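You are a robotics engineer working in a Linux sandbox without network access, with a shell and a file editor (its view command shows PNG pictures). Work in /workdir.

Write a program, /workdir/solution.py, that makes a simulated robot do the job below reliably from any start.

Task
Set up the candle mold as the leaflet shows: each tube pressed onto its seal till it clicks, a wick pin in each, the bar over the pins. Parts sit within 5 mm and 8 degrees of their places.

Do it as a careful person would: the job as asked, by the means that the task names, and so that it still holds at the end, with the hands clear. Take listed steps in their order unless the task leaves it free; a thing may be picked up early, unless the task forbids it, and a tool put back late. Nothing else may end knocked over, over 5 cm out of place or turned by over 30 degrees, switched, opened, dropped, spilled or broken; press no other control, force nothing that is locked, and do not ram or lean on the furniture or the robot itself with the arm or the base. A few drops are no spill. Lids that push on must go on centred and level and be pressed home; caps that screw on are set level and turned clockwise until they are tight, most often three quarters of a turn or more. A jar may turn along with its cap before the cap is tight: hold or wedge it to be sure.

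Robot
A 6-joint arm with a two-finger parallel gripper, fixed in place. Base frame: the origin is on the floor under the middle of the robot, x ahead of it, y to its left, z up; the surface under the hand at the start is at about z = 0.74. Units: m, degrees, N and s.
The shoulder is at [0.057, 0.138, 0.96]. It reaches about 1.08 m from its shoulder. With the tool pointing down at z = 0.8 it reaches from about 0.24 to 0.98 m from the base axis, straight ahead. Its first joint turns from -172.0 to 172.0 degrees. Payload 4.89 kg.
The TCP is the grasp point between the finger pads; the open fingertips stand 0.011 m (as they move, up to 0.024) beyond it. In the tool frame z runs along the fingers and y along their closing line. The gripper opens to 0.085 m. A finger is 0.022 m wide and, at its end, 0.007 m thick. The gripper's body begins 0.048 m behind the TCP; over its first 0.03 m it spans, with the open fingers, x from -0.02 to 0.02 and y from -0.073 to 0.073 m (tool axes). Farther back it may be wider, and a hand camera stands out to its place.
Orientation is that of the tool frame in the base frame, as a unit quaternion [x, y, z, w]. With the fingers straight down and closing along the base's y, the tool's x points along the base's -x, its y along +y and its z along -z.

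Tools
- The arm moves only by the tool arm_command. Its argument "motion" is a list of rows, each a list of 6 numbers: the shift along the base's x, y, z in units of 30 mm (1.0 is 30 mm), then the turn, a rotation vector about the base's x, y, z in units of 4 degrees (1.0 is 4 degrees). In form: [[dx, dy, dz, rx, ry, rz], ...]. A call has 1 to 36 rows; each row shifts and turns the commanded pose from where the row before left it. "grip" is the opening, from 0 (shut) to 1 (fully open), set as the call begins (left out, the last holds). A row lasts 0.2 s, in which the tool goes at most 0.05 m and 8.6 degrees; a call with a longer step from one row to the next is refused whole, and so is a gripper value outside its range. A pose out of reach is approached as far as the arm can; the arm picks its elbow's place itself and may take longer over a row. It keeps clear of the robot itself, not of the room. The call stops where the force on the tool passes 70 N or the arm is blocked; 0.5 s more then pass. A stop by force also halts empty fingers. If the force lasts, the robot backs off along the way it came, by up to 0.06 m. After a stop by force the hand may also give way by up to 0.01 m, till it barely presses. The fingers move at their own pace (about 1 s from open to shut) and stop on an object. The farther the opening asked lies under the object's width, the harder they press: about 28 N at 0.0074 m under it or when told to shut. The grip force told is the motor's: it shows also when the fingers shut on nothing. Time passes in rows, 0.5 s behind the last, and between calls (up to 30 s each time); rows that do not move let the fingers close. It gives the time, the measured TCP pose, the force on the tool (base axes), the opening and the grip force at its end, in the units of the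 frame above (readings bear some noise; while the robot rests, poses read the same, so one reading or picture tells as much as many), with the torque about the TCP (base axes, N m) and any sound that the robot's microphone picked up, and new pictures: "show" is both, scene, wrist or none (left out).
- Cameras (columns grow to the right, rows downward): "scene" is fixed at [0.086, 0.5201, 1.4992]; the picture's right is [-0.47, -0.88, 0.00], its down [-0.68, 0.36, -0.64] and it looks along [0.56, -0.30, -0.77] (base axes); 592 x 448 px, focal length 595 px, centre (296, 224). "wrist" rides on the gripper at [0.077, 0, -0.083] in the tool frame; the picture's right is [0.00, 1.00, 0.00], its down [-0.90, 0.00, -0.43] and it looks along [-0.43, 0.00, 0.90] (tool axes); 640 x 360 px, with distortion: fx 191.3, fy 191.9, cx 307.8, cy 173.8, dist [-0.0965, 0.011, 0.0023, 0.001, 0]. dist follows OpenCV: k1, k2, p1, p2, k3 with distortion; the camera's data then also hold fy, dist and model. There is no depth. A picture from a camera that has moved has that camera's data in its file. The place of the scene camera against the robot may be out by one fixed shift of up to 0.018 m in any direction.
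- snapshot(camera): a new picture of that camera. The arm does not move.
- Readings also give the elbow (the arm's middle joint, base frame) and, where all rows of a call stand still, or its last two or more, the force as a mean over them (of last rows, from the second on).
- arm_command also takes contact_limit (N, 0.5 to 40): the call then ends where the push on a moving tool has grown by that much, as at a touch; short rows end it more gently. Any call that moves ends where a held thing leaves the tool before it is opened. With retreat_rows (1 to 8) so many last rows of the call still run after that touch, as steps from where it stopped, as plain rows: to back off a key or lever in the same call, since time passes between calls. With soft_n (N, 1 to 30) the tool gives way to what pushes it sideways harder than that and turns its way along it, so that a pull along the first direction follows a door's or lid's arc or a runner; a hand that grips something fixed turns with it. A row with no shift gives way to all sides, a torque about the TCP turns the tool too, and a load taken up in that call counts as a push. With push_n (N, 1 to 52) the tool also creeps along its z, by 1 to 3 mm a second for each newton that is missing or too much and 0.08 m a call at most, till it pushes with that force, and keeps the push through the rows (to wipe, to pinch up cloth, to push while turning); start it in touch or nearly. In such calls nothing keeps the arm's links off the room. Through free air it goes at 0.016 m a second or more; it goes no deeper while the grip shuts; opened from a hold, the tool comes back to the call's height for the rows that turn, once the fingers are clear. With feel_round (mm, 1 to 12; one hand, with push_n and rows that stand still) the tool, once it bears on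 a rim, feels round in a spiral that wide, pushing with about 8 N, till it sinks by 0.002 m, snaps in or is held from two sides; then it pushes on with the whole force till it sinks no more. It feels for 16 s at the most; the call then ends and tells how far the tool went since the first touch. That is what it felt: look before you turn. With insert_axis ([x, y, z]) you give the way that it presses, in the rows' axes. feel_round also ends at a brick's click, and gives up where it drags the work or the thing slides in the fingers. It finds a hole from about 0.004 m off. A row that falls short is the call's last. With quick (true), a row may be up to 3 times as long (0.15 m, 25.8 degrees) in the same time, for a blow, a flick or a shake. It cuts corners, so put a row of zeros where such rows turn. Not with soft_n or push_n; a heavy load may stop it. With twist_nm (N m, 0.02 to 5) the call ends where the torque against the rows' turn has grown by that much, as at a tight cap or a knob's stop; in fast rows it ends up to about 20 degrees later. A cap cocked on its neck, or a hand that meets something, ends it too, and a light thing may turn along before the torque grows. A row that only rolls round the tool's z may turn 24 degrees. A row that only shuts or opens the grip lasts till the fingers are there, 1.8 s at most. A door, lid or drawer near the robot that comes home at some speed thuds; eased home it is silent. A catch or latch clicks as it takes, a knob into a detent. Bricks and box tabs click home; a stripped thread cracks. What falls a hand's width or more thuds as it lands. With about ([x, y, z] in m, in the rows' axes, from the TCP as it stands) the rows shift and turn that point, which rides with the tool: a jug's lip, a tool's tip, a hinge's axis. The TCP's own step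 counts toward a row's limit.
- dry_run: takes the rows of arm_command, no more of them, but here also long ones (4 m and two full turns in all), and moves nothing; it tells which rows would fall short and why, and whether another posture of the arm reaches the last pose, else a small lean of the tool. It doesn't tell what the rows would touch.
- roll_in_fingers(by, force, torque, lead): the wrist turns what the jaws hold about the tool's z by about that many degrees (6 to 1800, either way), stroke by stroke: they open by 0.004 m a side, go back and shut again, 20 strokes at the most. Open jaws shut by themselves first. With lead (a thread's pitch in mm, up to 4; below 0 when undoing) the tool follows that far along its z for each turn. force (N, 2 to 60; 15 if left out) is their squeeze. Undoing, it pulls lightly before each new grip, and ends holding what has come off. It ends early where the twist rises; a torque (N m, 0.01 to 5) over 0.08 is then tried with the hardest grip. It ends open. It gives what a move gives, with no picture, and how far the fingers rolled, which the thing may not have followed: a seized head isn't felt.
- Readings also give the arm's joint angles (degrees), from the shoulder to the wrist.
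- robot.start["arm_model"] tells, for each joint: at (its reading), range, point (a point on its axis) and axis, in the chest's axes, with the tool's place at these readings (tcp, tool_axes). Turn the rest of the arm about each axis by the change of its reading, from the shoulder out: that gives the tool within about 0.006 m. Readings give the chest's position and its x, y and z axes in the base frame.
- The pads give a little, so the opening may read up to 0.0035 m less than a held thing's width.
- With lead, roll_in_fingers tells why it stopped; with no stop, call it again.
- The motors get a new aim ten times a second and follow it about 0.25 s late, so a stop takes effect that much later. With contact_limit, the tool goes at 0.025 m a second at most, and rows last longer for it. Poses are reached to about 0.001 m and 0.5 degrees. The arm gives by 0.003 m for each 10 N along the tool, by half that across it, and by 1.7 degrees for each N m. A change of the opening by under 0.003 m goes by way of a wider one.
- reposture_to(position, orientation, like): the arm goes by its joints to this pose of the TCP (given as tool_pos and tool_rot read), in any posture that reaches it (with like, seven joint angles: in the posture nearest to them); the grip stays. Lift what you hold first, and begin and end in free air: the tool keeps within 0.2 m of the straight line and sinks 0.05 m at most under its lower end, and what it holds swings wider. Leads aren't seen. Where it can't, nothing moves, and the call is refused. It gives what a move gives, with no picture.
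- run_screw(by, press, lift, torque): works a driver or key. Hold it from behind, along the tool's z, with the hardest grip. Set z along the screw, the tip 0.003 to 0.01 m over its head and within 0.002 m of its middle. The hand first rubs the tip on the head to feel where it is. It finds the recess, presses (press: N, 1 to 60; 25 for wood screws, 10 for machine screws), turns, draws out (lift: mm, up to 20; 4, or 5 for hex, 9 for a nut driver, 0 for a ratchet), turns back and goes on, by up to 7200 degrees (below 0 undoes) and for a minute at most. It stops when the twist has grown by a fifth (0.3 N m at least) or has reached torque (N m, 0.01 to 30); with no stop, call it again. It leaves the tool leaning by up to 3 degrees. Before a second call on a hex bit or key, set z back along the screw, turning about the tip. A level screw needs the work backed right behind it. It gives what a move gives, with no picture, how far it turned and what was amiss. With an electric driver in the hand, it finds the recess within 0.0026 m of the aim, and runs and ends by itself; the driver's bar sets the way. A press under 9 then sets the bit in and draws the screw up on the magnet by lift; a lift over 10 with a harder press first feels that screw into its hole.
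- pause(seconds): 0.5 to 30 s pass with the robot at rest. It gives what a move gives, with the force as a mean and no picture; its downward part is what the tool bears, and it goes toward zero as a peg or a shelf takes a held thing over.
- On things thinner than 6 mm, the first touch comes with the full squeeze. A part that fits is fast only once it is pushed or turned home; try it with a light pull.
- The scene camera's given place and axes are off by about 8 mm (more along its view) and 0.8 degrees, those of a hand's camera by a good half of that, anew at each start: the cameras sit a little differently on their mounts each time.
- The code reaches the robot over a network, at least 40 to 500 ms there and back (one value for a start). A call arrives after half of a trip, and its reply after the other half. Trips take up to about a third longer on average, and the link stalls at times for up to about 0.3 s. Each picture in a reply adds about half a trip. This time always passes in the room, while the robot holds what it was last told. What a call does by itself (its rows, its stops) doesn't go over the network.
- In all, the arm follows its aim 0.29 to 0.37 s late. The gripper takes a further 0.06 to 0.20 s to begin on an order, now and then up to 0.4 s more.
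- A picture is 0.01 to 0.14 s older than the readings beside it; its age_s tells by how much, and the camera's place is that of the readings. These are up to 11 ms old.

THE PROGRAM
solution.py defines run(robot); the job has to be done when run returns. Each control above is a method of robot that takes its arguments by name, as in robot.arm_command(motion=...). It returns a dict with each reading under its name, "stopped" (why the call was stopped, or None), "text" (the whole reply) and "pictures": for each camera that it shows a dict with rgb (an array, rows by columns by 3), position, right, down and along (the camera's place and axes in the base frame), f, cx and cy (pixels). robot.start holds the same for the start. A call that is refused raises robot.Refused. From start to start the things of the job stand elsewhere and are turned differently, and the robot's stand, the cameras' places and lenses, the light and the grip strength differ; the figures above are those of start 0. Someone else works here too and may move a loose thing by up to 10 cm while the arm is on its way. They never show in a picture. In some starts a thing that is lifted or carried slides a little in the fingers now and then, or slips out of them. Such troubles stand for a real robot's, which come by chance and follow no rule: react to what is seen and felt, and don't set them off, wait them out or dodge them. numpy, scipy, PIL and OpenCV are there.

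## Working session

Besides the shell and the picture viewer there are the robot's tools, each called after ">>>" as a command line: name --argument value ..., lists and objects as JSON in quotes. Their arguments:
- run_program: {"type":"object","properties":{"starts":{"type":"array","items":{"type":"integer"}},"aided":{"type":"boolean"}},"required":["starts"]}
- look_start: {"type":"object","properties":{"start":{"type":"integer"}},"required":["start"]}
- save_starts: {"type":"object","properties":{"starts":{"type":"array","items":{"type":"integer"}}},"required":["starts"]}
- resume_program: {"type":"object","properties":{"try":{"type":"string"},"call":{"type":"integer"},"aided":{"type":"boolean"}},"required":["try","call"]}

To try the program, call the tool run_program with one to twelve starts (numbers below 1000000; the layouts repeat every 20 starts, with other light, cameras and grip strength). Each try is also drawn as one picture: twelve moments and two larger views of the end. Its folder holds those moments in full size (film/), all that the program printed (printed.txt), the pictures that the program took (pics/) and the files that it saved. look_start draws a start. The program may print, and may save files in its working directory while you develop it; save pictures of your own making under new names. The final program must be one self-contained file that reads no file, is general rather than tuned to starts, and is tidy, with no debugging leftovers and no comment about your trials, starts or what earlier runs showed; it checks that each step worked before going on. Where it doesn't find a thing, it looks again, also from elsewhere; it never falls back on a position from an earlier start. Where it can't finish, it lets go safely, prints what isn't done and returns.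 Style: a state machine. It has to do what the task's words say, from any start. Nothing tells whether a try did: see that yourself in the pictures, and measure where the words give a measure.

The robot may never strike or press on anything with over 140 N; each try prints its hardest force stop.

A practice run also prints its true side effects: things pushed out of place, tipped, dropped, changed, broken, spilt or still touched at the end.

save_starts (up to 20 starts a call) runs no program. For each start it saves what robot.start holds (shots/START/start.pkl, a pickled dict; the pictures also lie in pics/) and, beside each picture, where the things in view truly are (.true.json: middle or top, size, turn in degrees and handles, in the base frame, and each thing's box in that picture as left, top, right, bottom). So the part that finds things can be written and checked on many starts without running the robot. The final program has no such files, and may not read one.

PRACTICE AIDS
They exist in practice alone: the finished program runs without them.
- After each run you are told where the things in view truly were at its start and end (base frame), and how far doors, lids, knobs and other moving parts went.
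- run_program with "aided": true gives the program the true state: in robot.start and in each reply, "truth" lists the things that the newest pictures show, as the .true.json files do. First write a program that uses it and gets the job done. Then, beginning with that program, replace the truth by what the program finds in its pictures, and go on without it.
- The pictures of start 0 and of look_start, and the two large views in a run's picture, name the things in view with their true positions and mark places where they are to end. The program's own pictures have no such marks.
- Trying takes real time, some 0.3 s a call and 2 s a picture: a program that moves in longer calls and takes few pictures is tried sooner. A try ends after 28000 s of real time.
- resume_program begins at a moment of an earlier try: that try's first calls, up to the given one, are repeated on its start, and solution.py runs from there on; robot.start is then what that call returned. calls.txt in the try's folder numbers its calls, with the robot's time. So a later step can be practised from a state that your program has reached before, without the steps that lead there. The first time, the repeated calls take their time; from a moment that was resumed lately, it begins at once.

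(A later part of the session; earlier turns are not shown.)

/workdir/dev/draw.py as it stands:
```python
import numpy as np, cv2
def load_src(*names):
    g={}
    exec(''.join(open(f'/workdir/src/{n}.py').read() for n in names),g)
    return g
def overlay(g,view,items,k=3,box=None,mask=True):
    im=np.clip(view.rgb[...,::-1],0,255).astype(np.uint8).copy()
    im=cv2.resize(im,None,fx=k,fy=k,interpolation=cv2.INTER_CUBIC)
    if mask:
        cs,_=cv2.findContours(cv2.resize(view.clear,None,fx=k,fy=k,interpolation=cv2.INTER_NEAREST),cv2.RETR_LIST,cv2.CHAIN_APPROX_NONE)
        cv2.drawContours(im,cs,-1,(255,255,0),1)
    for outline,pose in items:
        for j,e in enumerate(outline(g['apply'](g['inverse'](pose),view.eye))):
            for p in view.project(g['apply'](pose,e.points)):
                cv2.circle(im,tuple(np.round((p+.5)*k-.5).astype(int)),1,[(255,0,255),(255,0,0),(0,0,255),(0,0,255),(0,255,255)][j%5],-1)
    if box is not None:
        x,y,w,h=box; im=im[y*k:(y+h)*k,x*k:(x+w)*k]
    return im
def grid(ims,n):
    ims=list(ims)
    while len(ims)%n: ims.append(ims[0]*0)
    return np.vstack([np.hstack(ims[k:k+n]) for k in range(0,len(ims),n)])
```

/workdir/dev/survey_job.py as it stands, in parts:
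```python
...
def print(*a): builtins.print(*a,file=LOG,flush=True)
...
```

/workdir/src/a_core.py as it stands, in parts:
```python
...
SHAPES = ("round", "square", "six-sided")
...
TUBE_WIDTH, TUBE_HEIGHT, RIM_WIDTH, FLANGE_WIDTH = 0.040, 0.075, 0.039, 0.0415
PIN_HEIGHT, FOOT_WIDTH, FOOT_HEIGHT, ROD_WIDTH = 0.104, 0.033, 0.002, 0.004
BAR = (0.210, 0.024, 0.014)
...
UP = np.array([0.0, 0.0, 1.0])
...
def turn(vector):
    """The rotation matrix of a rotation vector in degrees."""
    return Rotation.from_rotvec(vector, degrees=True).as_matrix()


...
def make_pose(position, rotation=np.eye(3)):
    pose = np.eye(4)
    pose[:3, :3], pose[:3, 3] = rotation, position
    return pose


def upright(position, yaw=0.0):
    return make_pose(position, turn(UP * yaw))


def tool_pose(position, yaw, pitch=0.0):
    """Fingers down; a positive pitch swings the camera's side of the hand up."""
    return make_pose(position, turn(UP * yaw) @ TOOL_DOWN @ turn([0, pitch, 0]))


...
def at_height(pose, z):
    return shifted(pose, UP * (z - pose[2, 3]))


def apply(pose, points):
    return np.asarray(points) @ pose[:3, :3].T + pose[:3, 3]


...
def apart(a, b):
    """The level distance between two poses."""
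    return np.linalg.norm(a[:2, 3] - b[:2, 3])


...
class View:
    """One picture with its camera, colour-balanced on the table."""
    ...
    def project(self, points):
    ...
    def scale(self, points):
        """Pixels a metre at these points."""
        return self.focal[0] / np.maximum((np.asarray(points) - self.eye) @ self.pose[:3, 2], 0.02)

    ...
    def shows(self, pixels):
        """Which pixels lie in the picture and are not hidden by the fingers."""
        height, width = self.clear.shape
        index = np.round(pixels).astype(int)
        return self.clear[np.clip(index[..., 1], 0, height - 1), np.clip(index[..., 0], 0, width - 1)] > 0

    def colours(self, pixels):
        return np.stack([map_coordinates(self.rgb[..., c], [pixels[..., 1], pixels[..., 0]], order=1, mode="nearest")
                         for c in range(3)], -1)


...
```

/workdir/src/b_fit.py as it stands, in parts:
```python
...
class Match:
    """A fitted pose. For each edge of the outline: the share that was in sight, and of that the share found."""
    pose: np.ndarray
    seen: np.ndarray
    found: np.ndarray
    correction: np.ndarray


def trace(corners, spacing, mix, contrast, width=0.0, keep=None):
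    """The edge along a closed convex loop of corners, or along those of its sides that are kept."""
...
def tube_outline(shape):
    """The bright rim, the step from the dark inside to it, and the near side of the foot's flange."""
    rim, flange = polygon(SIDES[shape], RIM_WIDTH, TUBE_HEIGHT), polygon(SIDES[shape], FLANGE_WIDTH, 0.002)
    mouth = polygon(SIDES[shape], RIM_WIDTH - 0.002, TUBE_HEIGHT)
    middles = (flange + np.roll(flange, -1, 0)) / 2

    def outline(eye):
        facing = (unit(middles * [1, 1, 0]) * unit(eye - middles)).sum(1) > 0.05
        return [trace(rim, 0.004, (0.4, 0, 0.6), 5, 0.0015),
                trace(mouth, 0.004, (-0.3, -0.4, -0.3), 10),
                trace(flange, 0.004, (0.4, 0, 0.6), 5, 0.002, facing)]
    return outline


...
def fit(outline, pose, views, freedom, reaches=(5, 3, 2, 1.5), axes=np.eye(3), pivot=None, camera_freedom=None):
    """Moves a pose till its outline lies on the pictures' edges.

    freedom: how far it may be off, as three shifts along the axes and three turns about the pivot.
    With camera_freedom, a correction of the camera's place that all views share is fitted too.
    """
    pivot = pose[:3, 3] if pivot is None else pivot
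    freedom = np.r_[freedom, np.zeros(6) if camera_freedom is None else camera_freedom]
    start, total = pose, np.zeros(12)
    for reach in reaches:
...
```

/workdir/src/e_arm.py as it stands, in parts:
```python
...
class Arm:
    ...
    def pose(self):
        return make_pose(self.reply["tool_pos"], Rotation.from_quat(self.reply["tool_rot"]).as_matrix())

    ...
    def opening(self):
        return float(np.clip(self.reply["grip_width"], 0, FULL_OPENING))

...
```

>>> run_program --starts '[1,2,3,4,5,6,7,8,9]' --aided true

```text
start 1: the program ran to its end; ended at 65 s after 20 calls; force stops 0; side effects: none; picture: runs/007_start1/film.png
truly, at the start (base frame, m): wick pin middle [0.73, 0.095, 0.792], turned 59.0 degrees; wick pin middle [0.562, 0.175, 0.792], turned 159.0 degrees; wick pin middle [0.676, 0.184, 0.792], turned -120.0 degrees; wick bar middle [0.49, 0.238, 0.747], turned -140.0 degrees; round mold tube middle [0.52, 0.57, 0.777], turned 60.0 degrees; square mold tube middle [0.662, 0.436, 0.777], turned -110.0 degrees; six-sided mold tube middle [0.425, 0.298, 0.777], turned -166.0 degrees; candle mold leaflet middle [0.748, 0.557, 0.873], turned -46.0 degrees
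truly, at the end (base frame, m): wick pin middle [0.73, 0.095, 0.792], turned 59.0 degrees; wick pin middle [0.562, 0.175, 0.792], turned 159.0 degrees; wick pin middle [0.676, 0.184, 0.792], turned -120.0 degrees; wick bar middle [0.49, 0.238, 0.747], turned -140.0 degrees; round mold tube middle [0.52, 0.57, 0.777], turned 60.0 degrees; square mold tube middle [0.662, 0.436, 0.777], turned -110.0 degrees; six-sided mold tube middle [0.425, 0.298, 0.777], turned -166.0 degrees; candle mold leaflet middle [0.748, 0.557, 0.873], turned -46.0 degrees

start 2: the program ran to its end; ended at 60 s after 20 calls; force stops 0; side effects: none; picture: runs/007_start2/film.png
truly, at the start (base frame, m): wick pin middle [0.581, 0.587, 0.792], turned 169.0 degrees; wick pin middle [0.765, 0.389, 0.792], turned -22.0 degrees; wick pin middle [0.73, 0.436, 0.792], turned -33.0 degrees; wick bar middle [0.725, 0.227, 0.747], turned 162.0 degrees; round mold tube middle [0.475, 0.276, 0.777], turned 157.0 degrees; square mold tube middle [0.555, 0.193, 0.777], turned -137.0 degrees; six-sided mold tube middle [0.371, 0.489, 0.777], turned 32.0 degrees
truly, at the end (base frame, m): wick pin middle [0.581, 0.587, 0.792], turned 169.0 degrees; wick pin middle [0.765, 0.389, 0.792], turned -22.0 degrees; wick pin middle [0.73, 0.436, 0.792], turned -33.0 degrees; wick bar middle [0.725, 0.227, 0.747], turned 162.0 degrees; round mold tube middle [0.475, 0.276, 0.777], turned 157.0 degrees; square mold tube middle [0.555, 0.193, 0.777], turned -137.0 degrees; six-sided mold tube middle [0.371, 0.489, 0.777], turned 32.0 degrees; candle mold leaflet middle [0.812, 0.589, 0.873], turned -43.0 degrees

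start 3: the program ran to its end; ended at 57 s after 19 calls; force stops 0; side effects: none; picture: runs/007_start3/film.png
truly, at the start (base frame, m): wick pin middle [0.52, 0.731, 0.792], turned 59.0 degrees; wick pin middle [0.392, 0.56, 0.792], turned 104.0 degrees; wick pin middle [0.454, 0.652, 0.792], turned -158.0 degrees; wick bar middle [0.322, 0.46, 0.747], turned -88.0 degrees; round mold tube middle [0.033, 0.741, 0.777], turned -16.0 degrees; square mold tube middle [0.295, 0.779, 0.777], turned -4.0 degrees; six-sided mold tube middle [0.064, 0.644, 0.777], turned -172.0 degrees; corrugated card middle [-0.228, 0.59, 0.756], turned 0.0 degrees; daisy blotter middle [-0.228, 0.68, 0.755], turned 0.0 degrees; sheet rest middle [-0.228, 0.68, 0.747], turned 0.0 degrees; corrugated card middle [-0.228, 0.77, 0.756], turned 0.0 degrees
truly, at the end (base frame, m): wick pin middle [0.52, 0.731, 0.792], turned 59.0 degrees; wick pin middle [0.392, 0.56, 0.792], turned 104.0 degrees; wick pin middle [0.454, 0.652, 0.792], turned -158.0 degrees; wick bar middle [0.322, 0.46, 0.747], turned -88.0 degrees; round mold tube middle [0.033, 0.741, 0.777], turned -16.0 degrees; square mold tube middle [0.295, 0.779, 0.777], turned -4.0 degrees; six-sided mold tube middle [0.064, 0.644, 0.777], turned -172.0 degrees; candle mold leaflet middle [0.288, 0.933, 0.873], turned 5.0 degrees

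start 4: the program ran to its end; ended at 60 s after 20 calls; force stops 0; side effects: none; picture: runs/007_start4/film.png
truly, at the start (base frame, m): wick pin middle [0.57, 0.219, 0.792], turned -171.0 degrees; wick pin middle [0.958, 0.107, 0.792], turned 3.0 degrees; wick pin middle [0.953, 0.235, 0.792], turned 117.0 degrees; wick bar middle [0.811, 0.443, 0.747], turned -30.0 degrees; round mold tube middle [0.603, 0.598, 0.777], turned -52.0 degrees; square mold tube middle [0.691, 0.579, 0.777], turned -128.0 degrees; six-sided mold tube middle [0.599, 0.351, 0.777], turned -91.0 degrees
truly, at the end (base frame, m): wick pin middle [0.57, 0.219, 0.792], turned -171.0 degrees; wick pin middle [0.958, 0.107, 0.792], turned 3.0 degrees; wick pin middle [0.953, 0.235, 0.792], turned 117.0 degrees; wick bar middle [0.811, 0.443, 0.747], turned -30.0 degrees; round mold tube middle [0.603, 0.598, 0.777], turned -52.0 degrees; square mold tube middle [0.691, 0.579, 0.777], turned -128.0 degrees; six-sided mold tube middle [0.599, 0.351, 0.777], turned -91.0 degrees; candle mold leaflet middle [0.954, 0.523, 0.873], turned -45.0 degrees

start 5: the program ran to its end; ended at 62 s after 19 calls; force stops 0; side effects: none; picture: runs/007_start5/film.png
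truly, at the start (base frame, m): wick pin middle [0.513, 0.151, 0.792], turned 90.0 degrees; wick pin middle [0.631, 0.049, 0.792], turned -134.0 degrees; wick pin middle [0.77, 0.341, 0.792], turned 172.0 degrees; wick bar middle [0.438, 0.281, 0.747], turned 106.0 degrees; round mold tube middle [0.326, 0.458, 0.777], turned 142.0 degrees; square mold tube middle [0.585, 0.207, 0.777], turned -131.0 degrees; six-sided mold tube middle [0.584, 0.5, 0.777], turned -5.0 degrees
truly, at the end (base frame, m): wick pin middle [0.513, 0.151, 0.792], turned 90.0 degrees; wick pin middle [0.631, 0.049, 0.792], turned -134.0 degrees; wick pin middle [0.77, 0.341, 0.792], turned 172.0 degrees; wick bar middle [0.438, 0.281, 0.747], turned 106.0 degrees; round mold tube middle [0.326, 0.458, 0.777], turned 142.0 degrees; square mold tube middle [0.585, 0.207, 0.777], turned -131.0 degrees; six-sided mold tube middle [0.584, 0.5, 0.777], turned -5.0 degrees; candle mold leaflet middle [0.811, 0.536, 0.873], turned -45.0 degrees

start 6: the program ran to its end; ended at 59 s after 20 calls; force stops 0; side effects: none; picture: runs/007_start6/film.png
truly, at the start (base frame, m): wick pin middle [0.84, 0.125, 0.792], turned -114.0 degrees; wick pin middle [0.791, 0.297, 0.792], turned 13.0 degrees; wick pin middle [0.635, 0.478, 0.792], turned -71.0 degrees; wick bar middle [0.512, 0.185, 0.747], turned 153.0 degrees; round mold tube middle [0.404, 0.305, 0.777], turned 100.0 degrees; square mold tube middle [0.73, 0.386, 0.777], turned 67.0 degrees; six-sided mold tube middle [0.476, 0.486, 0.777], turned 168.0 degrees; corrugated card middle [0.221, 0.614, 0.756], turned -45.0 degrees; daisy blotter middle [0.284, 0.677, 0.755], turned -45.0 degrees; sheet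 rest middle [0.284, 0.677, 0.747], turned -45.0 degrees; corrugated card middle [0.348, 0.741, 0.756], turned -45.0 degrees
truly, at the end (base frame, m): wick pin middle [0.84, 0.125, 0.792], turned -114.0 degrees; wick pin middle [0.791, 0.297, 0.792], turned 13.0 degrees; wick pin middle [0.635, 0.478, 0.792], turned -71.0 degrees; wick bar middle [0.512, 0.185, 0.747], turned 153.0 degrees; round mold tube middle [0.404, 0.305, 0.777], turned 100.0 degrees; square mold tube middle [0.73, 0.386, 0.777], turned 67.0 degrees; six-sided mold tube middle [0.476, 0.486, 0.777], turned 168.0 degrees; candle mold leaflet middle [0.855, 0.476, 0.873], turned -47.0 degrees

start 7: the program ran to its end; ended at 62 s after 20 calls; force stops 0; side effects: none; picture: runs/007_start7/film.png
truly, at the start (base frame, m): wick pin middle [0.662, 0.191, 0.792], turned 49.0 degrees; wick pin middle [0.837, 0.087, 0.792], turned -146.0 degrees; wick pin middle [0.652, 0.111, 0.792], turned 32.0 degrees; wick bar middle [0.735, 0.352, 0.747], turned -36.0 degrees; round mold tube middle [0.569, 0.199, 0.777], turned -40.0 degrees; square mold tube middle [0.596, 0.547, 0.777], turned -27.0 degrees; six-sided mold tube middle [0.496, 0.477, 0.777], turned -160.0 degrees; corrugated card middle [0.327, 0.508, 0.756], turned -45.0 degrees; wing nut middle [0.184, 0.629, 0.749], turned -25.0 degrees; daisy blotter middle [0.39, 0.571, 0.755], turned -45.0 degrees; sheet rest middle [0.39, 0.571, 0.747], turned -45.0 degrees; press bottom board middle [0.226, 0.735, 0.772], turned -45.0 degrees; corrugated card middle [0.454, 0.635, 0.756], turned -45.0 degrees
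truly, at the end (base frame, m): wick pin middle [0.662, 0.191, 0.792], turned 49.0 degrees; wick pin middle [0.837, 0.087, 0.792], turned -146.0 degrees; wick pin middle [0.652, 0.111, 0.792], turned 32.0 degrees; wick bar middle [0.735, 0.352, 0.747], turned -36.0 degrees; round mold tube middle [0.569, 0.199, 0.777], turned -40.0 degrees; square mold tube middle [0.596, 0.547, 0.777], turned -27.0 degrees; six-sided mold tube middle [0.496, 0.477, 0.777], turned -160.0 degrees; candle mold leaflet middle [0.866, 0.446, 0.873], turned -42.0 degrees

start 8: the program ran to its end; ended at 57 s after 20 calls; force stops 0; side effects: none; picture: runs/007_start8/film.png
truly, at the start (base frame, m): wick pin middle [0.912, 0.235, 0.792], turned -47.0 degrees; wick pin middle [0.804, 0.021, 0.792], turned 126.0 degrees; wick pin middle [0.735, 0.195, 0.792], turned -76.0 degrees; wick bar middle [0.58, 0.273, 0.747], turned 145.0 degrees; round mold tube middle [0.549, 0.497, 0.777], turned 158.0 degrees; square mold tube middle [0.637, 0.455, 0.777], turned -148.0 degrees; six-sided mold tube middle [0.792, 0.357, 0.777], turned -96.0 degrees; corrugated card middle [0.327, 0.578, 0.756], turned -45.0 degrees
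truly, at the end (base frame, m): wick pin middle [0.912, 0.235, 0.792], turned -47.0 degrees; wick pin middle [0.804, 0.021, 0.792], turned 126.0 degrees; wick pin middle [0.735, 0.195, 0.792], turned -76.0 degrees; wick bar middle [0.58, 0.273, 0.747], turned 145.0 degrees; round mold tube middle [0.549, 0.497, 0.777], turned 158.0 degrees; square mold tube middle [0.637, 0.455, 0.777], turned -148.0 degrees; six-sided mold tube middle [0.792, 0.357, 0.777], turned -96.0 degrees; candle mold leaflet middle [0.892, 0.505, 0.873], turned -48.0 degrees

start 9: the program ran to its end; ended at 59 s after 20 calls; force stops 0; side effects: none; picture: runs/007_start9/film.png
truly, at the start (base frame, m): wick pin middle [0.996, 0.186, 0.792], turned 137.0 degrees; wick pin middle [0.858, 0.097, 0.792], turned -63.0 degrees; wick pin middle [0.759, 0.311, 0.792], turned 65.0 degrees; wick bar middle [0.592, 0.216, 0.747], turned -44.0 degrees; round mold tube middle [0.522, 0.154, 0.777], turned -142.0 degrees; square mold tube middle [0.684, 0.018, 0.777], turned 136.0 degrees; six-sided mold tube middle [0.671, 0.421, 0.777], turned -132.0 degrees; corrugated card middle [0.291, 0.543, 0.756], turned -45.0 degrees; daisy blotter middle [0.355, 0.607, 0.755], turned -45.0 degrees; sheet rest middle [0.355, 0.607, 0.747], turned -45.0 degrees; wing nut middle [0.148, 0.665, 0.749], turned -25.0 degrees; corrugated card middle [0.418, 0.67, 0.756], turned -45.0 degrees; press bottom board middle [0.191, 0.771, 0.772], turned -45.0 degrees
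truly, at the end (base frame, m): wick pin middle [0.996, 0.186, 0.792], turned 137.0 degrees; wick pin middle [0.858, 0.097, 0.792], turned -63.0 degrees; wick pin middle [0.759, 0.311, 0.792], turned 65.0 degrees; wick bar middle [0.592, 0.216, 0.747], turned -44.0 degrees; round mold tube middle [0.522, 0.154, 0.777], turned -142.0 degrees; square mold tube middle [0.684, 0.018, 0.777], turned 136.0 degrees; six-sided mold tube middle [0.671, 0.421, 0.777], turned -132.0 degrees; candle mold leaflet middle [0.881, 0.456, 0.873], turned -46.0 degrees
```

>>> run_program --starts '[11,12,13,14,15,16,17,18,19]' --aided true

```text
start 11: the program ran to its end; ended at 62 s after 20 calls; force stops 0; side effects: none; picture: runs/008_start11/film.png
truly, at the start (base frame, m): wick pin middle [0.784, 0.062, 0.792], turned -64.0 degrees; wick pin middle [0.746, 0.338, 0.792], turned -60.0 degrees; wick pin middle [0.653, 0.2, 0.792], turned 125.0 degrees; wick bar middle [0.377, 0.369, 0.747], turned -28.0 degrees; round mold tube middle [0.553, 0.522, 0.777], turned -55.0 degrees; square mold tube middle [0.465, 0.57, 0.777], turned 38.0 degrees; six-sided mold tube middle [0.674, 0.41, 0.777], turned 45.0 degrees; candle mold leaflet middle [0.803, 0.543, 0.873], turned -46.0 degrees
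truly, at the end (base frame, m): wick pin middle [0.784, 0.062, 0.792], turned -64.0 degrees; wick pin middle [0.746, 0.338, 0.792], turned -60.0 degrees; wick pin middle [0.653, 0.2, 0.792], turned 125.0 degrees; wick bar middle [0.377, 0.369, 0.747], turned -28.0 degrees; round mold tube middle [0.553, 0.522, 0.777], turned -55.0 degrees; square mold tube middle [0.465, 0.57, 0.777], turned 38.0 degrees; six-sided mold tube middle [0.674, 0.41, 0.777], turned 45.0 degrees; candle mold leaflet middle [0.803, 0.543, 0.873], turned -46.0 degrees

start 12: the program ran to its end; ended at 57 s after 20 calls; force stops 0; side effects: none; picture: runs/008_start12/film.png
truly, at the start (base frame, m): wick pin middle [0.884, 0.286, 0.792], turned 9.0 degrees; wick pin middle [0.764, 0.413, 0.792], turned 36.0 degrees; wick pin middle [0.708, 0.088, 0.792], turned 173.0 degrees; wick bar middle [0.607, 0.238, 0.747], turned -39.0 degrees; round mold tube middle [0.548, 0.567, 0.777], turned 163.0 degrees; square mold tube middle [0.438, 0.484, 0.777], turned 115.0 degrees; six-sided mold tube middle [0.72, 0.488, 0.777], turned -122.0 degrees
truly, at the end (base frame, m): wick pin middle [0.884, 0.286, 0.792], turned 9.0 degrees; wick pin middle [0.764, 0.413, 0.792], turned 36.0 degrees; wick pin middle [0.708, 0.088, 0.792], turned 173.0 degrees; wick bar middle [0.607, 0.238, 0.747], turned -39.0 degrees; round mold tube middle [0.548, 0.567, 0.777], turned 163.0 degrees; square mold tube middle [0.438, 0.484, 0.777], turned 115.0 degrees; six-sided mold tube middle [0.72, 0.488, 0.777], turned -122.0 degrees; candle mold leaflet middle [0.812, 0.593, 0.873], turned -45.0 degrees

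start 13: the program ran to its end; ended at 60 s after 19 calls; force stops 0; side effects: none; picture: runs/008_start13/film.png
truly, at the start (base frame, m): wick pin middle [0.504, -0.316, 0.792], turned 162.0 degrees; wick pin middle [0.553, -0.771, 0.792], turned -126.0 degrees; wick pin middle [0.499, -0.609, 0.792], turned 25.0 degrees; wick bar middle [0.68, -0.559, 0.747], turned -123.0 degrees; round mold tube middle [0.803, -0.261, 0.777], turned -123.0 degrees; square mold tube middle [0.888, -0.276, 0.777], turned -51.0 degrees; six-sided mold tube middle [0.737, -0.216, 0.777], turned 10.0 degrees
truly, at the end (base frame, m): wick pin middle [0.504, -0.316, 0.792], turned 162.0 degrees; wick pin middle [0.553, -0.771, 0.792], turned -126.0 degrees; wick pin middle [0.499, -0.609, 0.792], turned 25.0 degrees; wick bar middle [0.68, -0.559, 0.747], turned -123.0 degrees; round mold tube middle [0.803, -0.261, 0.777], turned -123.0 degrees; square mold tube middle [0.888, -0.276, 0.777], turned -51.0 degrees; six-sided mold tube middle [0.737, -0.216, 0.777], turned 10.0 degrees; candle mold leaflet middle [0.863, -0.6, 0.873], turned -133.0 degrees

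start 14: the program ran to its end; ended at 66 s after 20 calls; force stops 0; side effects: none; picture: runs/008_start14/film.png
truly, at the start (base frame, m): wick pin middle [0.893, 0.197, 0.792], turned -141.0 degrees; wick pin middle [0.862, 0.137, 0.792], turned -10.0 degrees; wick pin middle [0.748, 0.169, 0.792], turned 44.0 degrees; wick bar middle [0.601, 0.149, 0.747], turned 112.0 degrees; round mold tube middle [0.607, 0.492, 0.777], turned -43.0 degrees; square mold tube middle [0.574, 0.411, 0.777], turned 128.0 degrees; six-sided mold tube middle [0.51, 0.568, 0.777], turned -99.0 degrees; corrugated card middle [0.327, 0.578, 0.756], turned -45.0 degrees; daisy blotter middle [0.39, 0.642, 0.755], turned -45.0 degrees; sheet rest middle [0.39, 0.642, 0.747], turned -45.0 degrees; wing nut middle [0.184, 0.7, 0.749], turned -25.0 degrees; corrugated card middle [0.454, 0.706, 0.756], turned -45.0 degrees; press bottom board middle [0.226, 0.806, 0.772], turned -45.0 degrees
truly, at the end (base frame, m): wick pin middle [0.893, 0.197, 0.792], turned -141.0 degrees; wick pin middle [0.862, 0.137, 0.792], turned -10.0 degrees; wick pin middle [0.748, 0.169, 0.792], turned 44.0 degrees; wick bar middle [0.601, 0.149, 0.747], turned 112.0 degrees; round mold tube middle [0.607, 0.492, 0.777], turned -43.0 degrees; square mold tube middle [0.574, 0.411, 0.777], turned 128.0 degrees; six-sided mold tube middle [0.51, 0.568, 0.777], turned -99.0 degrees; candle mold leaflet middle [0.894, 0.494, 0.873], turned -49.0 degrees

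start 15: the program ran to its end; ended at 55 s after 20 calls; force stops 0; side effects: none; picture: runs/008_start15/film.png
truly, at the start (base frame, m): wick pin middle [0.811, 0.195, 0.792], turned 141.0 degrees; wick pin middle [0.793, 0.299, 0.792], turned 45.0 degrees; wick pin middle [0.871, 0.097, 0.792], turned 158.0 degrees; wick bar middle [0.741, 0.083, 0.747], turned 135.0 degrees; round mold tube middle [0.541, 0.232, 0.777], turned -165.0 degrees; square mold tube middle [0.531, 0.428, 0.777], turned -65.0 degrees; six-sided mold tube middle [0.628, 0.183, 0.777], turned 136.0 degrees
truly, at the end (base frame, m): wick pin middle [0.811, 0.195, 0.792], turned 141.0 degrees; wick pin middle [0.793, 0.299, 0.792], turned 45.0 degrees; wick pin middle [0.871, 0.097, 0.792], turned 158.0 degrees; wick bar middle [0.741, 0.083, 0.747], turned 135.0 degrees; round mold tube middle [0.541, 0.232, 0.777], turned -165.0 degrees; square mold tube middle [0.531, 0.428, 0.777], turned -65.0 degrees; six-sided mold tube middle [0.628, 0.183, 0.777], turned 136.0 degrees; candle mold leaflet middle [0.837, 0.5, 0.873], turned -43.0 degrees

start 16: the program ran to its end; ended at 47 s after 18 calls; force stops 0; side effects: none; picture: runs/008_start16/film.png
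truly, at the start (base frame, m): wick pin middle [0.301, 0.571, 0.792], turned -1.0 degrees; wick pin middle [0.377, 0.543, 0.792], turned 160.0 degrees; wick pin middle [0.516, 0.699, 0.792], turned -44.0 degrees; wick bar middle [0.175, 0.471, 0.747], turned 37.0 degrees; round mold tube middle [0.209, 0.799, 0.777], turned 150.0 degrees; square mold tube middle [-0.023, 0.525, 0.777], turned -119.0 degrees; six-sided mold tube middle [0.034, 0.752, 0.777], turned 43.0 degrees
truly, at the end (base frame, m): wick pin middle [0.301, 0.571, 0.792], turned -1.0 degrees; wick pin middle [0.377, 0.543, 0.792], turned 160.0 degrees; wick pin middle [0.516, 0.699, 0.792], turned -44.0 degrees; wick bar middle [0.175, 0.471, 0.747], turned 37.0 degrees; round mold tube middle [0.209, 0.799, 0.777], turned 150.0 degrees; square mold tube middle [-0.023, 0.525, 0.777], turned -119.0 degrees; six-sided mold tube middle [0.034, 0.752, 0.777], turned 43.0 degrees; candle mold leaflet middle [0.241, 0.944, 0.873], turned 0.0 degrees

start 17: the program ran to its end; ended at 48 s after 19 calls; force stops 0; side effects: none; picture: runs/008_start17/film.png
truly, at the start (base frame, m): wick pin middle [0.373, 0.763, 0.792], turned 5.0 degrees; wick pin middle [0.742, 0.67, 0.792], turned -70.0 degrees; wick pin middle [0.675, 0.61, 0.792], turned 31.0 degrees; wick bar middle [0.51, 0.448, 0.747], turned 71.0 degrees; round mold tube middle [0.333, 0.697, 0.777], turned 61.0 degrees; square mold tube middle [0.404, 0.611, 0.777], turned -61.0 degrees; six-sided mold tube middle [0.315, 0.57, 0.777], turned -102.0 degrees
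truly, at the end (base frame, m): wick pin middle [0.373, 0.763, 0.792], turned 5.0 degrees; wick pin middle [0.742, 0.67, 0.792], turned -70.0 degrees; wick pin middle [0.675, 0.61, 0.792], turned 31.0 degrees; wick bar middle [0.51, 0.448, 0.747], turned 71.0 degrees; round mold tube middle [0.333, 0.697, 0.777], turned 61.0 degrees; square mold tube middle [0.404, 0.611, 0.777], turned -61.0 degrees; six-sided mold tube middle [0.315, 0.57, 0.777], turned -102.0 degrees; candle mold leaflet middle [0.55, 0.93, 0.873], turned 4.0 degrees

start 18: the program ran to its end; ended at 61 s after 20 calls; force stops 0; side effects: none; picture: runs/008_start18/film.png
truly, at the start (base frame, m): wick pin middle [0.784, 0.235, 0.792], turned 94.0 degrees; wick pin middle [0.794, 0.314, 0.792], turned -126.0 degrees; wick pin middle [0.746, 0.37, 0.792], turned -93.0 degrees; wick bar middle [0.574, 0.192, 0.747], turned 129.0 degrees; round mold tube middle [0.483, 0.581, 0.777], turned 30.0 degrees; square mold tube middle [0.394, 0.329, 0.777], turned -89.0 degrees; six-sided mold tube middle [0.434, 0.495, 0.777], turned 87.0 degrees
truly, at the end (base frame, m): wick pin middle [0.784, 0.235, 0.792], turned 94.0 degrees; wick pin middle [0.794, 0.314, 0.792], turned -126.0 degrees; wick pin middle [0.746, 0.37, 0.792], turned -93.0 degrees; wick bar middle [0.574, 0.192, 0.747], turned 129.0 degrees; round mold tube middle [0.483, 0.581, 0.777], turned 30.0 degrees; square mold tube middle [0.394, 0.329, 0.777], turned -89.0 degrees; six-sided mold tube middle [0.434, 0.495, 0.777], turned 87.0 degrees; candle mold leaflet middle [0.833, 0.514, 0.873], turned -44.0 degrees

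start 19: the program ran to its end; ended at 62 s after 20 calls; force stops 0; side effects: none; picture: runs/008_start19/film.png
truly, at the start (base frame, m): wick pin middle [0.606, 0.237, 0.792], turned -40.0 degrees; wick pin middle [0.769, 0.292, 0.792], turned 50.0 degrees; wick pin middle [0.841, 0.184, 0.792], turned -20.0 degrees; wick bar middle [0.441, 0.25, 0.747], turned 175.0 degrees; round mold tube middle [0.386, 0.66, 0.777], turned 90.0 degrees; square mold tube middle [0.455, 0.494, 0.777], turned -138.0 degrees; six-sided mold tube middle [0.535, 0.656, 0.777], turned 13.0 degrees; corrugated card middle [0.185, 0.649, 0.756], turned -45.0 degrees; daisy blotter middle [0.249, 0.713, 0.755], turned -45.0 degrees; sheet rest middle [0.249, 0.713, 0.747], turned -45.0 degrees; corrugated card middle [0.312, 0.776, 0.756], turned -45.0 degrees; candle mold leaflet middle [0.776, 0.493, 0.873], turned -43.0 degrees
truly, at the end (base frame, m): wick pin middle [0.606, 0.237, 0.792], turned -40.0 degrees; wick pin middle [0.769, 0.292, 0.792], turned 50.0 degrees; wick pin middle [0.841, 0.184, 0.792], turned -20.0 degrees; wick bar middle [0.441, 0.25, 0.747], turned 175.0 degrees; square mold tube middle [0.455, 0.494, 0.777], turned -138.0 degrees; six-sided mold tube middle [0.535, 0.656, 0.777], turned 13.0 degrees; candle mold leaflet middle [0.776, 0.493, 0.873], turned -43.0 degrees
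```

```bash
cd /workdir; for f in runs/00[78]*/log.txt; do echo $f; grep -E "^(base|leaflet|cal \[)|False|none" $f; done
```

```text
runs/007_start1/log.txt
base [0.5916 0.3808 0.74  ] [0.5918 0.3719 0.74  ]
leaflet [-0.0218  0.1518  0.    ] -0.9610830557051315
cal [0.5898 0.3709 0.7387] -45.002465127779296 [ 0.0025 -0.0038  0.003  -0.0425 -0.3107  0.1598] [1. 1. 1. 1. 1.] [1.     1.     1.     0.9972 0.9134] 0.6384661197662354
runs/007_start2/log.txt
base [0.6182 0.4323 0.74  ] [0.6274 0.4088 0.74  ]
leaflet [0.0057 0.1718 0.    ] 2.214304610766135
cal [0.626  0.4069 0.7392] -45.01848790351709 [-0.0022 -0.0059  0.0057 -0.2119  0.101   0.4066] [1. 1. 1. 1. 1.] [1.     0.9957 1.     1.     0.9176] 1.337775468826294
runs/007_start3/log.txt
base [0.2179 0.6985 0.74  ] [0.2533 0.6776 0.74  ]
leaflet [0.0418 0.1539 0.    ] 4.423669412936874
cal [0.2552 0.6788 0.7389] -0.03960095952536974 [-0.0006  0.0002 -0.0079  0.049   0.1632  0.3028] [1. 1. 1. 1. 1.] [1.     0.9957 0.9976 1.     0.8771] 1.1249785423278809
runs/007_start4/log.txt
base [0.7417 0.3342 0.74  ] [0.7695 0.3357 0.74  ]
leaflet [-0.0006  0.1704  0.    ] 0.2884179199313053
cal [0.7673 0.3367 0.7387] -45.02142953671667 [ 0.0014 -0.0006 -0.0068  0.0408  0.1732 -0.1173] [1. 1. 1. 1. 1.] [1.     1.     1.     1.     0.9218] 1.0863256454467773
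runs/007_start5/log.txt
base [0.6138 0.3245 0.74  ] [0.6185 0.3389 0.74  ]
leaflet [-0.0116  0.1787  0.    ] -0.5238513178390178
cal [0.6258 0.3366 0.7396] -44.93490198596544 [-0.0048  0.0018 -0.0038 -0.2555 -0.3411  0.1206] [1. 1. 1. 1. 1.] [1.     0.9915 1.     0.9944 0.8994] 1.3475260734558105
runs/007_start6/log.txt
base [0.6233 0.3236 0.74  ] [0.6242 0.3344 0.74  ]
leaflet [0.0595 0.1691 0.    ] -1.7958905503706148
cal [0.6257 0.3365 0.7386] -45.013127642106575 [ 0.001  -0.0008  0.0014 -0.2703 -0.106   0.1003] [1. 1. 1. 1. 1.] [1.     1.     1.     1.     0.9302] 0.9790396690368652
runs/007_start7/log.txt
base [0.7354 0.2522 0.74  ] [0.7354 0.2341 0.74  ]
leaflet [-0.0535  0.1561  0.    ] 3.1608727974835915
cal [0.7319 0.2304 0.7386] -45.04076861058548 [-0.0035 -0.0037 -0.0023  0.2821  0.54   -0.3499] [1. 1. 1. 1. 1.] [1.     0.9979 1.     0.9972 0.9302] 1.104597568511963
runs/007_start8/log.txt
base [0.7159 0.3236 0.74  ] [0.7331 0.3057 0.74  ]
leaflet [-0.0906  0.1727  0.    ] -2.4973921282399942
cal [0.7314 0.3008 0.7391] -45.01608745167776 [-0.0036 -0.0038  0.0042  0.4068  0.1901 -0.1646] [1. 1. 1. 1. 1.] [1.     1.     1.     1.     0.9288] 0.8678200244903564
runs/007_start9/log.txt
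base [0.6994 0.289  0.74  ] [0.7037 0.2628 0.74  ]
leaflet [-0.0051  0.1731  0.    ] -0.6577205139865328
cal [0.6965 0.2643 0.7388] -44.96611081986724 [ 0.0022 -0.0014 -0.0045  0.3505  0.5561  0.1079] [1. 1. 1. 1. 1.] [1.     0.9979 1.     0.9972 0.9246] 1.0260124206542969
runs/008_start11/log.txt
base [0.6277 0.3309 0.74  ] [0.6267 0.3312 0.74  ]
leaflet [-0.0233  0.1834  0.    ] -0.5078424754916853
cal [0.6262 0.3358 0.7391] -45.000057423182874 [ 0.0002 -0.0009  0.0083 -0.1681  0.4658  0.124 ] [1. 1. 1. 1. 1.] [1.     1.     1.     1.     0.9274] 0.6170544624328613
runs/008_start12/log.txt
base [0.6364 0.4172 0.74  ] [0.6212 0.4092 0.74  ]
leaflet [-0.0009  0.1746  0.    ] -0.24711151626894434
cal [0.6252 0.4066 0.739 ] -45.02712689338743 [-0.0011 -0.0009  0.0063  0.0392 -0.4537 -0.457 ] [1. 1. 1. 1. 1.] [1.     1.     1.     1.     0.9204] 0.5925755500793457
runs/008_start13/log.txt
base [ 0.656  -0.4361  0.74  ] [ 0.654 -0.447  0.74 ]
leaflet [-0.0391  0.1632  0.    ] 1.7076335301936751
cal [ 0.655  -0.4494  0.7388] -134.9910052314572 [-0.0054  0.0013  0.0014  0.0877  0.6931 -0.4756] [1. 1. 1. 1. 1.] [1.     1.     1.     1.     0.9316] 0.6386957168579102
runs/008_start14/log.txt
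base [0.7234 0.3023 0.74  ] [0.729  0.3032 0.74  ]
leaflet [-0.0282  0.1573  0.    ] -4.029565704653834
cal [0.7314 0.3008 0.7388] -44.990789258400724 [-0.004   0.0027 -0.0102  0.3191  0.0744  0.073 ] [1.     1.     1.     1.     0.9972] [1.     1.     1.     1.     0.9286] 0.6095476150512695
runs/008_start15/log.txt
base [0.6657 0.2979 0.74  ] [0.6599 0.3019 0.74  ]
leaflet [-0.0138  0.1737  0.    ] 1.3344603951027239
cal [0.6604 0.3015 0.7388] -44.992875917166636 [ 0.0014 -0.003   0.0019 -0.2729 -0.2772 -0.0358] [1. 1. 1. 1. 1.] [1.     0.9979 1.     1.     0.9302] 0.5981698036193848
runs/008_start16/log.txt
base [0.2142 0.6859 0.74  ] [0.2561 0.6812 0.74  ]
leaflet [-0.0189  0.1714  0.    ] -0.2579402612878141
cal [0.255  0.6805 0.7389] -0.06568549189865236 [ 0.0015 -0.0011  0.0059  0.0248 -0.3004 -0.1737] [1. 1. 1. 1. 1.] [1.     0.9829 1.     1.     0.8771] 0.6589560508728027
runs/008_start17/log.txt
base [0.5751 0.6942 0.74  ] [0.5511 0.6784 0.74  ]
leaflet [0.0019 0.1513 0.    ] 3.1380497892278925
cal [0.5546 0.6797 0.7386] 0.004140915925812318 [-0.001   0.0008 -0.0069  0.1974  0.4223  0.5913] [1.     1.     0.8889 1.     0.9635] [1.     1.     1.     0.9972 0.9227] 0.6300129890441895
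runs/008_start18/log.txt
base [0.6349 0.3241 0.74  ] [0.6255 0.3374 0.74  ]
leaflet [0.0223 0.1843 0.    ] 0.42660940142391723
cal [0.6252 0.3362 0.7386] -44.98479613046886 [-0.0003 -0.0013  0.006   0.2487  0.0445 -0.457 ] [1. 1. 1. 1. 1.] [1.     1.     1.     1.     0.9316] 0.612821102142334
runs/008_start19/log.txt
base [0.5867 0.3793 0.74  ] [0.5884 0.3702 0.74  ]
leaflet [0.0492 0.1241 0.    ] 2.050000745009868
cal [0.5907 0.3709 0.7386] -44.989172992586866 [-0.002   0.0034 -0.0013  0.2815  0.0786  0.2897] [1. 1. 1. 1. 1.] [1.     1.     1.     1.     0.9218] 0.6373131275177002
```

```bash
cd /workdir; cat > src/c_find.py <<'E'


# ---------------------------------------------------------------- finding the parts

@dataclass
class Kind:
    """What a part looks like, the turn after which it looks the same (0: any), and its width in the fingers."""
    name: str
    outline: object
    period: float
    width: float
    height: float


TUBES = [Kind(f"{shape} tube", tube_outline(shape), period, TUBE_WIDTH, TUBE_HEIGHT)
         for shape, period in zip(SHAPES, (0, 90, 60))]
PIN = Kind("wick pin", pin_outline, 0, ROD_WIDTH, PIN_HEIGHT)
WICK_BAR = Kind("wick bar", bar_outline, 180, BAR[1], BAR[2])


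def likely_places(kind, views, frame, extent, count):
    """Upright poses near a frame where the kind's main edge lies on steps of colour in the pictures."""
    cell = 0.002
    edge = kind.outline(UP)[0]
    xs, ys = (np.arange(-half, half, cell) for half in extent)
    points = apply(frame, np.stack(np.broadcast_arrays(xs, ys[:, None], edge.points[0, 2]), -1))
    slopes, weights = np.zeros((2, len(ys), len(xs)), np.float32), np.zeros((len(ys), len(xs)), np.float32)
    for view in views:
        pixels = view.project(points).astype(np.float32)
        level = cv2.GaussianBlur(cv2.remap(view.rgb @ np.float32(edge.mix), pixels, None, cv2.INTER_LINEAR), (0, 0), 0.7)
        slope = np.array(np.gradient(level))[::-1]
        weight = view.shows(pixels) * np.clip(view.scale(points) / 250 - 0.7, 0, 1)
        slopes += weight * slope / (np.hypot(*slope) + 0.5 * edge.contrast)
        weights += weight
    slopes /= np.maximum(weights, 0.5)
    size = int(np.linalg.norm(edge.points[:, :2], axis=1).max() / cell) + 3
    yaws = np.arange(0, kind.period or 1, 150 / size)
    scores = []
    for yaw in yaws:
        spots = np.round(apply(upright(np.zeros(3), yaw), edge.points)[:, :2] / cell).astype(int) + size
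        inward = np.cross(UP, edge.tangents) @ turn(UP * yaw).T
        score = 0
        for slope, component in zip(slopes, inward.T):
            kernel = np.zeros((2 * size + 1, 2 * size + 1), np.float32)
            np.add.at(kernel, (spots[:, 1], spots[:, 0]), component / len(spots))
            score = score + cv2.filter2D(slope, -1, kernel, borderType=cv2.BORDER_CONSTANT)
        scores.append(score)
    best, best_yaw = np.max(scores, 0), yaws[np.argmax(scores, 0)]
    peaks = np.argwhere((best == maximum_filter(best, 17)) & (best > 0.15))
    peaks = sorted(peaks, key=lambda peak: -best[tuple(peak)])[:count]
    return [(frame @ upright([xs[j], ys[i], 0], best_yaw[i, j]), best[i, j]) for i, j in peaks]
E
python - <<'E'
s=open('src/b_fit.py').read()
s=s.replace("""        return [trace(rim, 0.004, (0.4, 0, 0.6), 5, 0.0015),
                trace(mouth, 0.004, (-0.3, -0.4, -0.3), 10),
""","""        return [trace(mouth, 0.004, (-0.3, -0.4, -0.3), 10),
                trace(rim, 0.004, (0.4, 0, 0.6), 5, 0.0015),
""").replace('"""The bright rim, the step from the dark inside to it, and the near side of the foot\'s flange."""','"""The step from the dark inside to the rim, the bright rim, and the near side of the foot\'s flange."""')
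open('src/b_fit.py','w').write(s)
E
cat > dev/data.py <<'E'
import sys,pickle,json,time,glob; sys.path.insert(0,'/workdir/dev')
from draw import *
g=load_src('a_core','b_fit','c_find','d_space'); globals().update(g)
np.set_printoptions(suppress=True,linewidth=200,precision=2)
def tp(l): return make_pose(l['tool_pos'],Rotation.from_quat(l['tool_rot']).as_matrix())
def survey(i):
    d=pickle.load(open(glob.glob(f'/workdir/runs/00[678]_start{i}/survey.pkl')[0],'rb'))
    V=[View(l['pictures']['wrist'],d['correction'],tp(l),l['grip_width']) for t,l in d['log']]
    return d,V,json.load(open(f'/workdir/shots/{i}/pics/000_scene.true.json'))['things']
def truth_of(kind,things):
    key=kind.name.replace(' tube',' mold tube')
    return [upright([*t['centre'][:2],.74],t['yaw']) for t in things if t['name']==key]
E
cat > dev/t_find.py <<'E'
from data import *
for i in range(20):
    d,V,things=survey(i); base=at_height(d['base'],.74); t=time.time(); out=[]
    for kind in TUBES+[PIN,WICK_BAR]:
        T=truth_of(kind,things)
        c=likely_places(kind,V,base,(.5,.36),len(T)+2)
        out.append(' '.join(('%d%s'%(100*s,'*' if min(apart(p,q) for q in T)<.005 else '')) for p,s in c))
    print(i,' | '.join(out),round(time.time()-t,1))
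E
cd dev; python t_find.py
```

```text
0 82 70* 59 | 62* 51 44 | 81* 64 59 | 84* 82* 75* 69 68 | 81* 31 29 7.2
1 76 69* 64 | 66* 44 42 | 79* 64 62 | 82* 80* 74* 70 68 | 84* 31 28 7.0
2 75 74 69* | 78* 42 40 | 70* 66 64 | 83* 82* 77* 68 66 | 82* 30 30 6.6
3 78 74 65* | 80* 44 42 | 77* 66 59 | 82* 80* 74* 73 71 | 80* 40 31 8.2
4 79 74 58* | 72* 47 41 | 78* 68 52 | 74* 73* 73* 71 69 | 81* 31 29 7.7
5 78 74 61* | 76* 46 43 | 77* 68 57 | 80* 79* 77* 70 68 | 79* 32 32 8.1
6 72 66 65* | 71* 43 41 | 72* 63 59 | 84* 81* 75* 70 68 | 82* 31 28 8.1
7 74 72* 72 | 71* 44 38 | 71* 69 67 | 85* 83* 83* 70 68 | 83* 30 29 7.1
8 78 71 54* | 74* 42 39 | 78* 67 46 | 73* 69 67 61 61* | 74* 32 32 7.0
9 79 72 68* | 78* 44 39 | 78* 65 63 | 84* 78* 70 69 61 | 83* 31 27 6.9
10 74* 72 61 | 75* 38 38 | 69 68 60* | 83* 79* 79* 71 69 | 79* 30 30 7.3
11 80 68 67* | 64* 43 37 | 78* 62 57 | 83* 82* 77* 69 67 | 83* 30 28 7.3
12 75* 74 66 | 75* 38 38 | 75* 70 64 | 81* 73* 69 66 64* | 83* 30 30 7.4
13 69 66 56* | 67* 45 38 | 68* 59 49 | 80* 79* 70 67 63* | 79* 30 30 7.2
14 74 67 60* | 71* 43 42 | 72* 60 55 | 83* 81* 80* 71 68 | 83* 31 30 6.7
15 75 71 65* | 78* 43 40 | 78* 70 61 | 83* 79* 74* 69 68 | 82* 31 29 7.5
16 78 74* 67 | 68* 50 43 | 77* 68 65 | 79* 77* 73 71 69* | 77* 31 31 6.6
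17 77 62* 60 | 70* 52 45 | 76* 58 55 | 84* 81* 78* 76 74 | 84* 32 31 6.4
18 68 66 50* | 74* 41 39 | 66* 65 44 | 81* 81* 80* 70 68 | 83* 30 28 6.2
19 74 72 59* | 77* 43 39 | 77* 65 55 | 80* 75* 74* 71 69 | 82* 36 32 6.2
```

```bash
cd /workdir/dev; cat > t_orth.py <<'E'
from data import *
rows=[]
for i in (0,4,8,13,18,10):
    d,V,things=survey(i); ims=[]
    for kind in TUBES:
        p=truth_of(kind,things)[0]
        m=fit(kind.outline,p,V,(.005,.005,.005,0,0,5))
        print(i,kind.name,(m.pose-p)[:3,3]*1000,m.seen,m.found)
        p=at_height(m.pose,.74)
        xs=np.arange(-.035,.035,.00025)
        P=apply(p,np.stack(np.broadcast_arrays(xs,xs[:,None],.075),-1))
        vs=sorted([v for v in V if v.shows(v.project(P[::20,::20])).all()],key=lambda v:-v.scale(p[:3,3]+[0,0,.075]))
        st=[v.colours(v.project(P)) for v in vs]
        for im in (st[0],np.mean(st,0)):
            im=np.clip(im[...,::-1],0,255).astype(np.uint8).copy()
            for e in kind.outline(UP)[:2]:
                for q in e.points[::3]: cv2.circle(im,np.round((q[:2]+.035)/.00025).astype(int),1,(255,0,255),-1)
            ims.append(im)
    rows.append(np.hstack(ims))
cv2.imwrite('../v/a.png',np.vstack(rows[:5]))
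E
python t_orth.py
```

```text
0 round tube [-1.16  0.54 -1.41] [0.78 0.78 0.88] [0.81 0.98 0.92]
0 square tube [-0.77  0.51 -2.34] [0.6  0.59 0.74] [0.81 0.92 0.5 ]
0 six-sided tube [-0.82  0.97 -1.36] [0.52 0.53 0.65] [0.89 0.97 0.8 ]
4 round tube [ 0.37  1.47 -1.56] [0.58 0.58 0.72] [0.82 0.9  0.78]
4 square tube [-0.05  0.76 -2.16] [0.75 0.75 0.86] [0.9  0.97 0.82]
4 six-sided tube [ 0.34  0.94 -1.81] [0.82 0.82 0.99] [0.93 0.96 0.95]
8 round tube [-0.77  0.93 -1.35] [0.7 0.7 0.9] [0.66 0.78 0.84]
8 square tube [-0.85  0.48 -1.89] [0.89 0.89 0.93] [0.89 0.98 0.85]
8 six-sided tube [-0.65  0.32 -1.76] [1. 1. 1.] [0.92 1.   0.93]
13 round tube [ 1.33 -0.8  -1.34] [0.72 0.72 0.87] [0.7 0.8 1. ]
13 square tube [ 1.57 -0.29 -1.5 ] [0.65 0.65 0.8 ] [0.83 0.91 0.9 ]
13 six-sided tube [ 1.64  0.28 -2.12] [0.63 0.62 0.71] [0.89 0.93 0.82]
18 round tube [-0.76  0.91 -2.04] [0.75 0.74 0.89] [0.73 0.88 0.97]
18 square tube [-0.03  0.71 -1.72] [0.54 0.54 0.68] [0.95 0.93 0.47]
18 six-sided tube [-0.07  0.29 -1.93] [0.76 0.76 0.89] [0.79 0.86 0.88]
10 round tube [ 0.98 -1.02 -1.31] [0.95 0.95 1.  ] [0.88 0.94 0.98]
10 square tube [ 0.53 -0.71 -2.11] [0.84 0.84 0.94] [0.99 0.98 0.87]
10 six-sided tube [ 0.55 -0.47 -2.07] [0.74 0.73 0.75] [0.81 0.87 0.92]
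```

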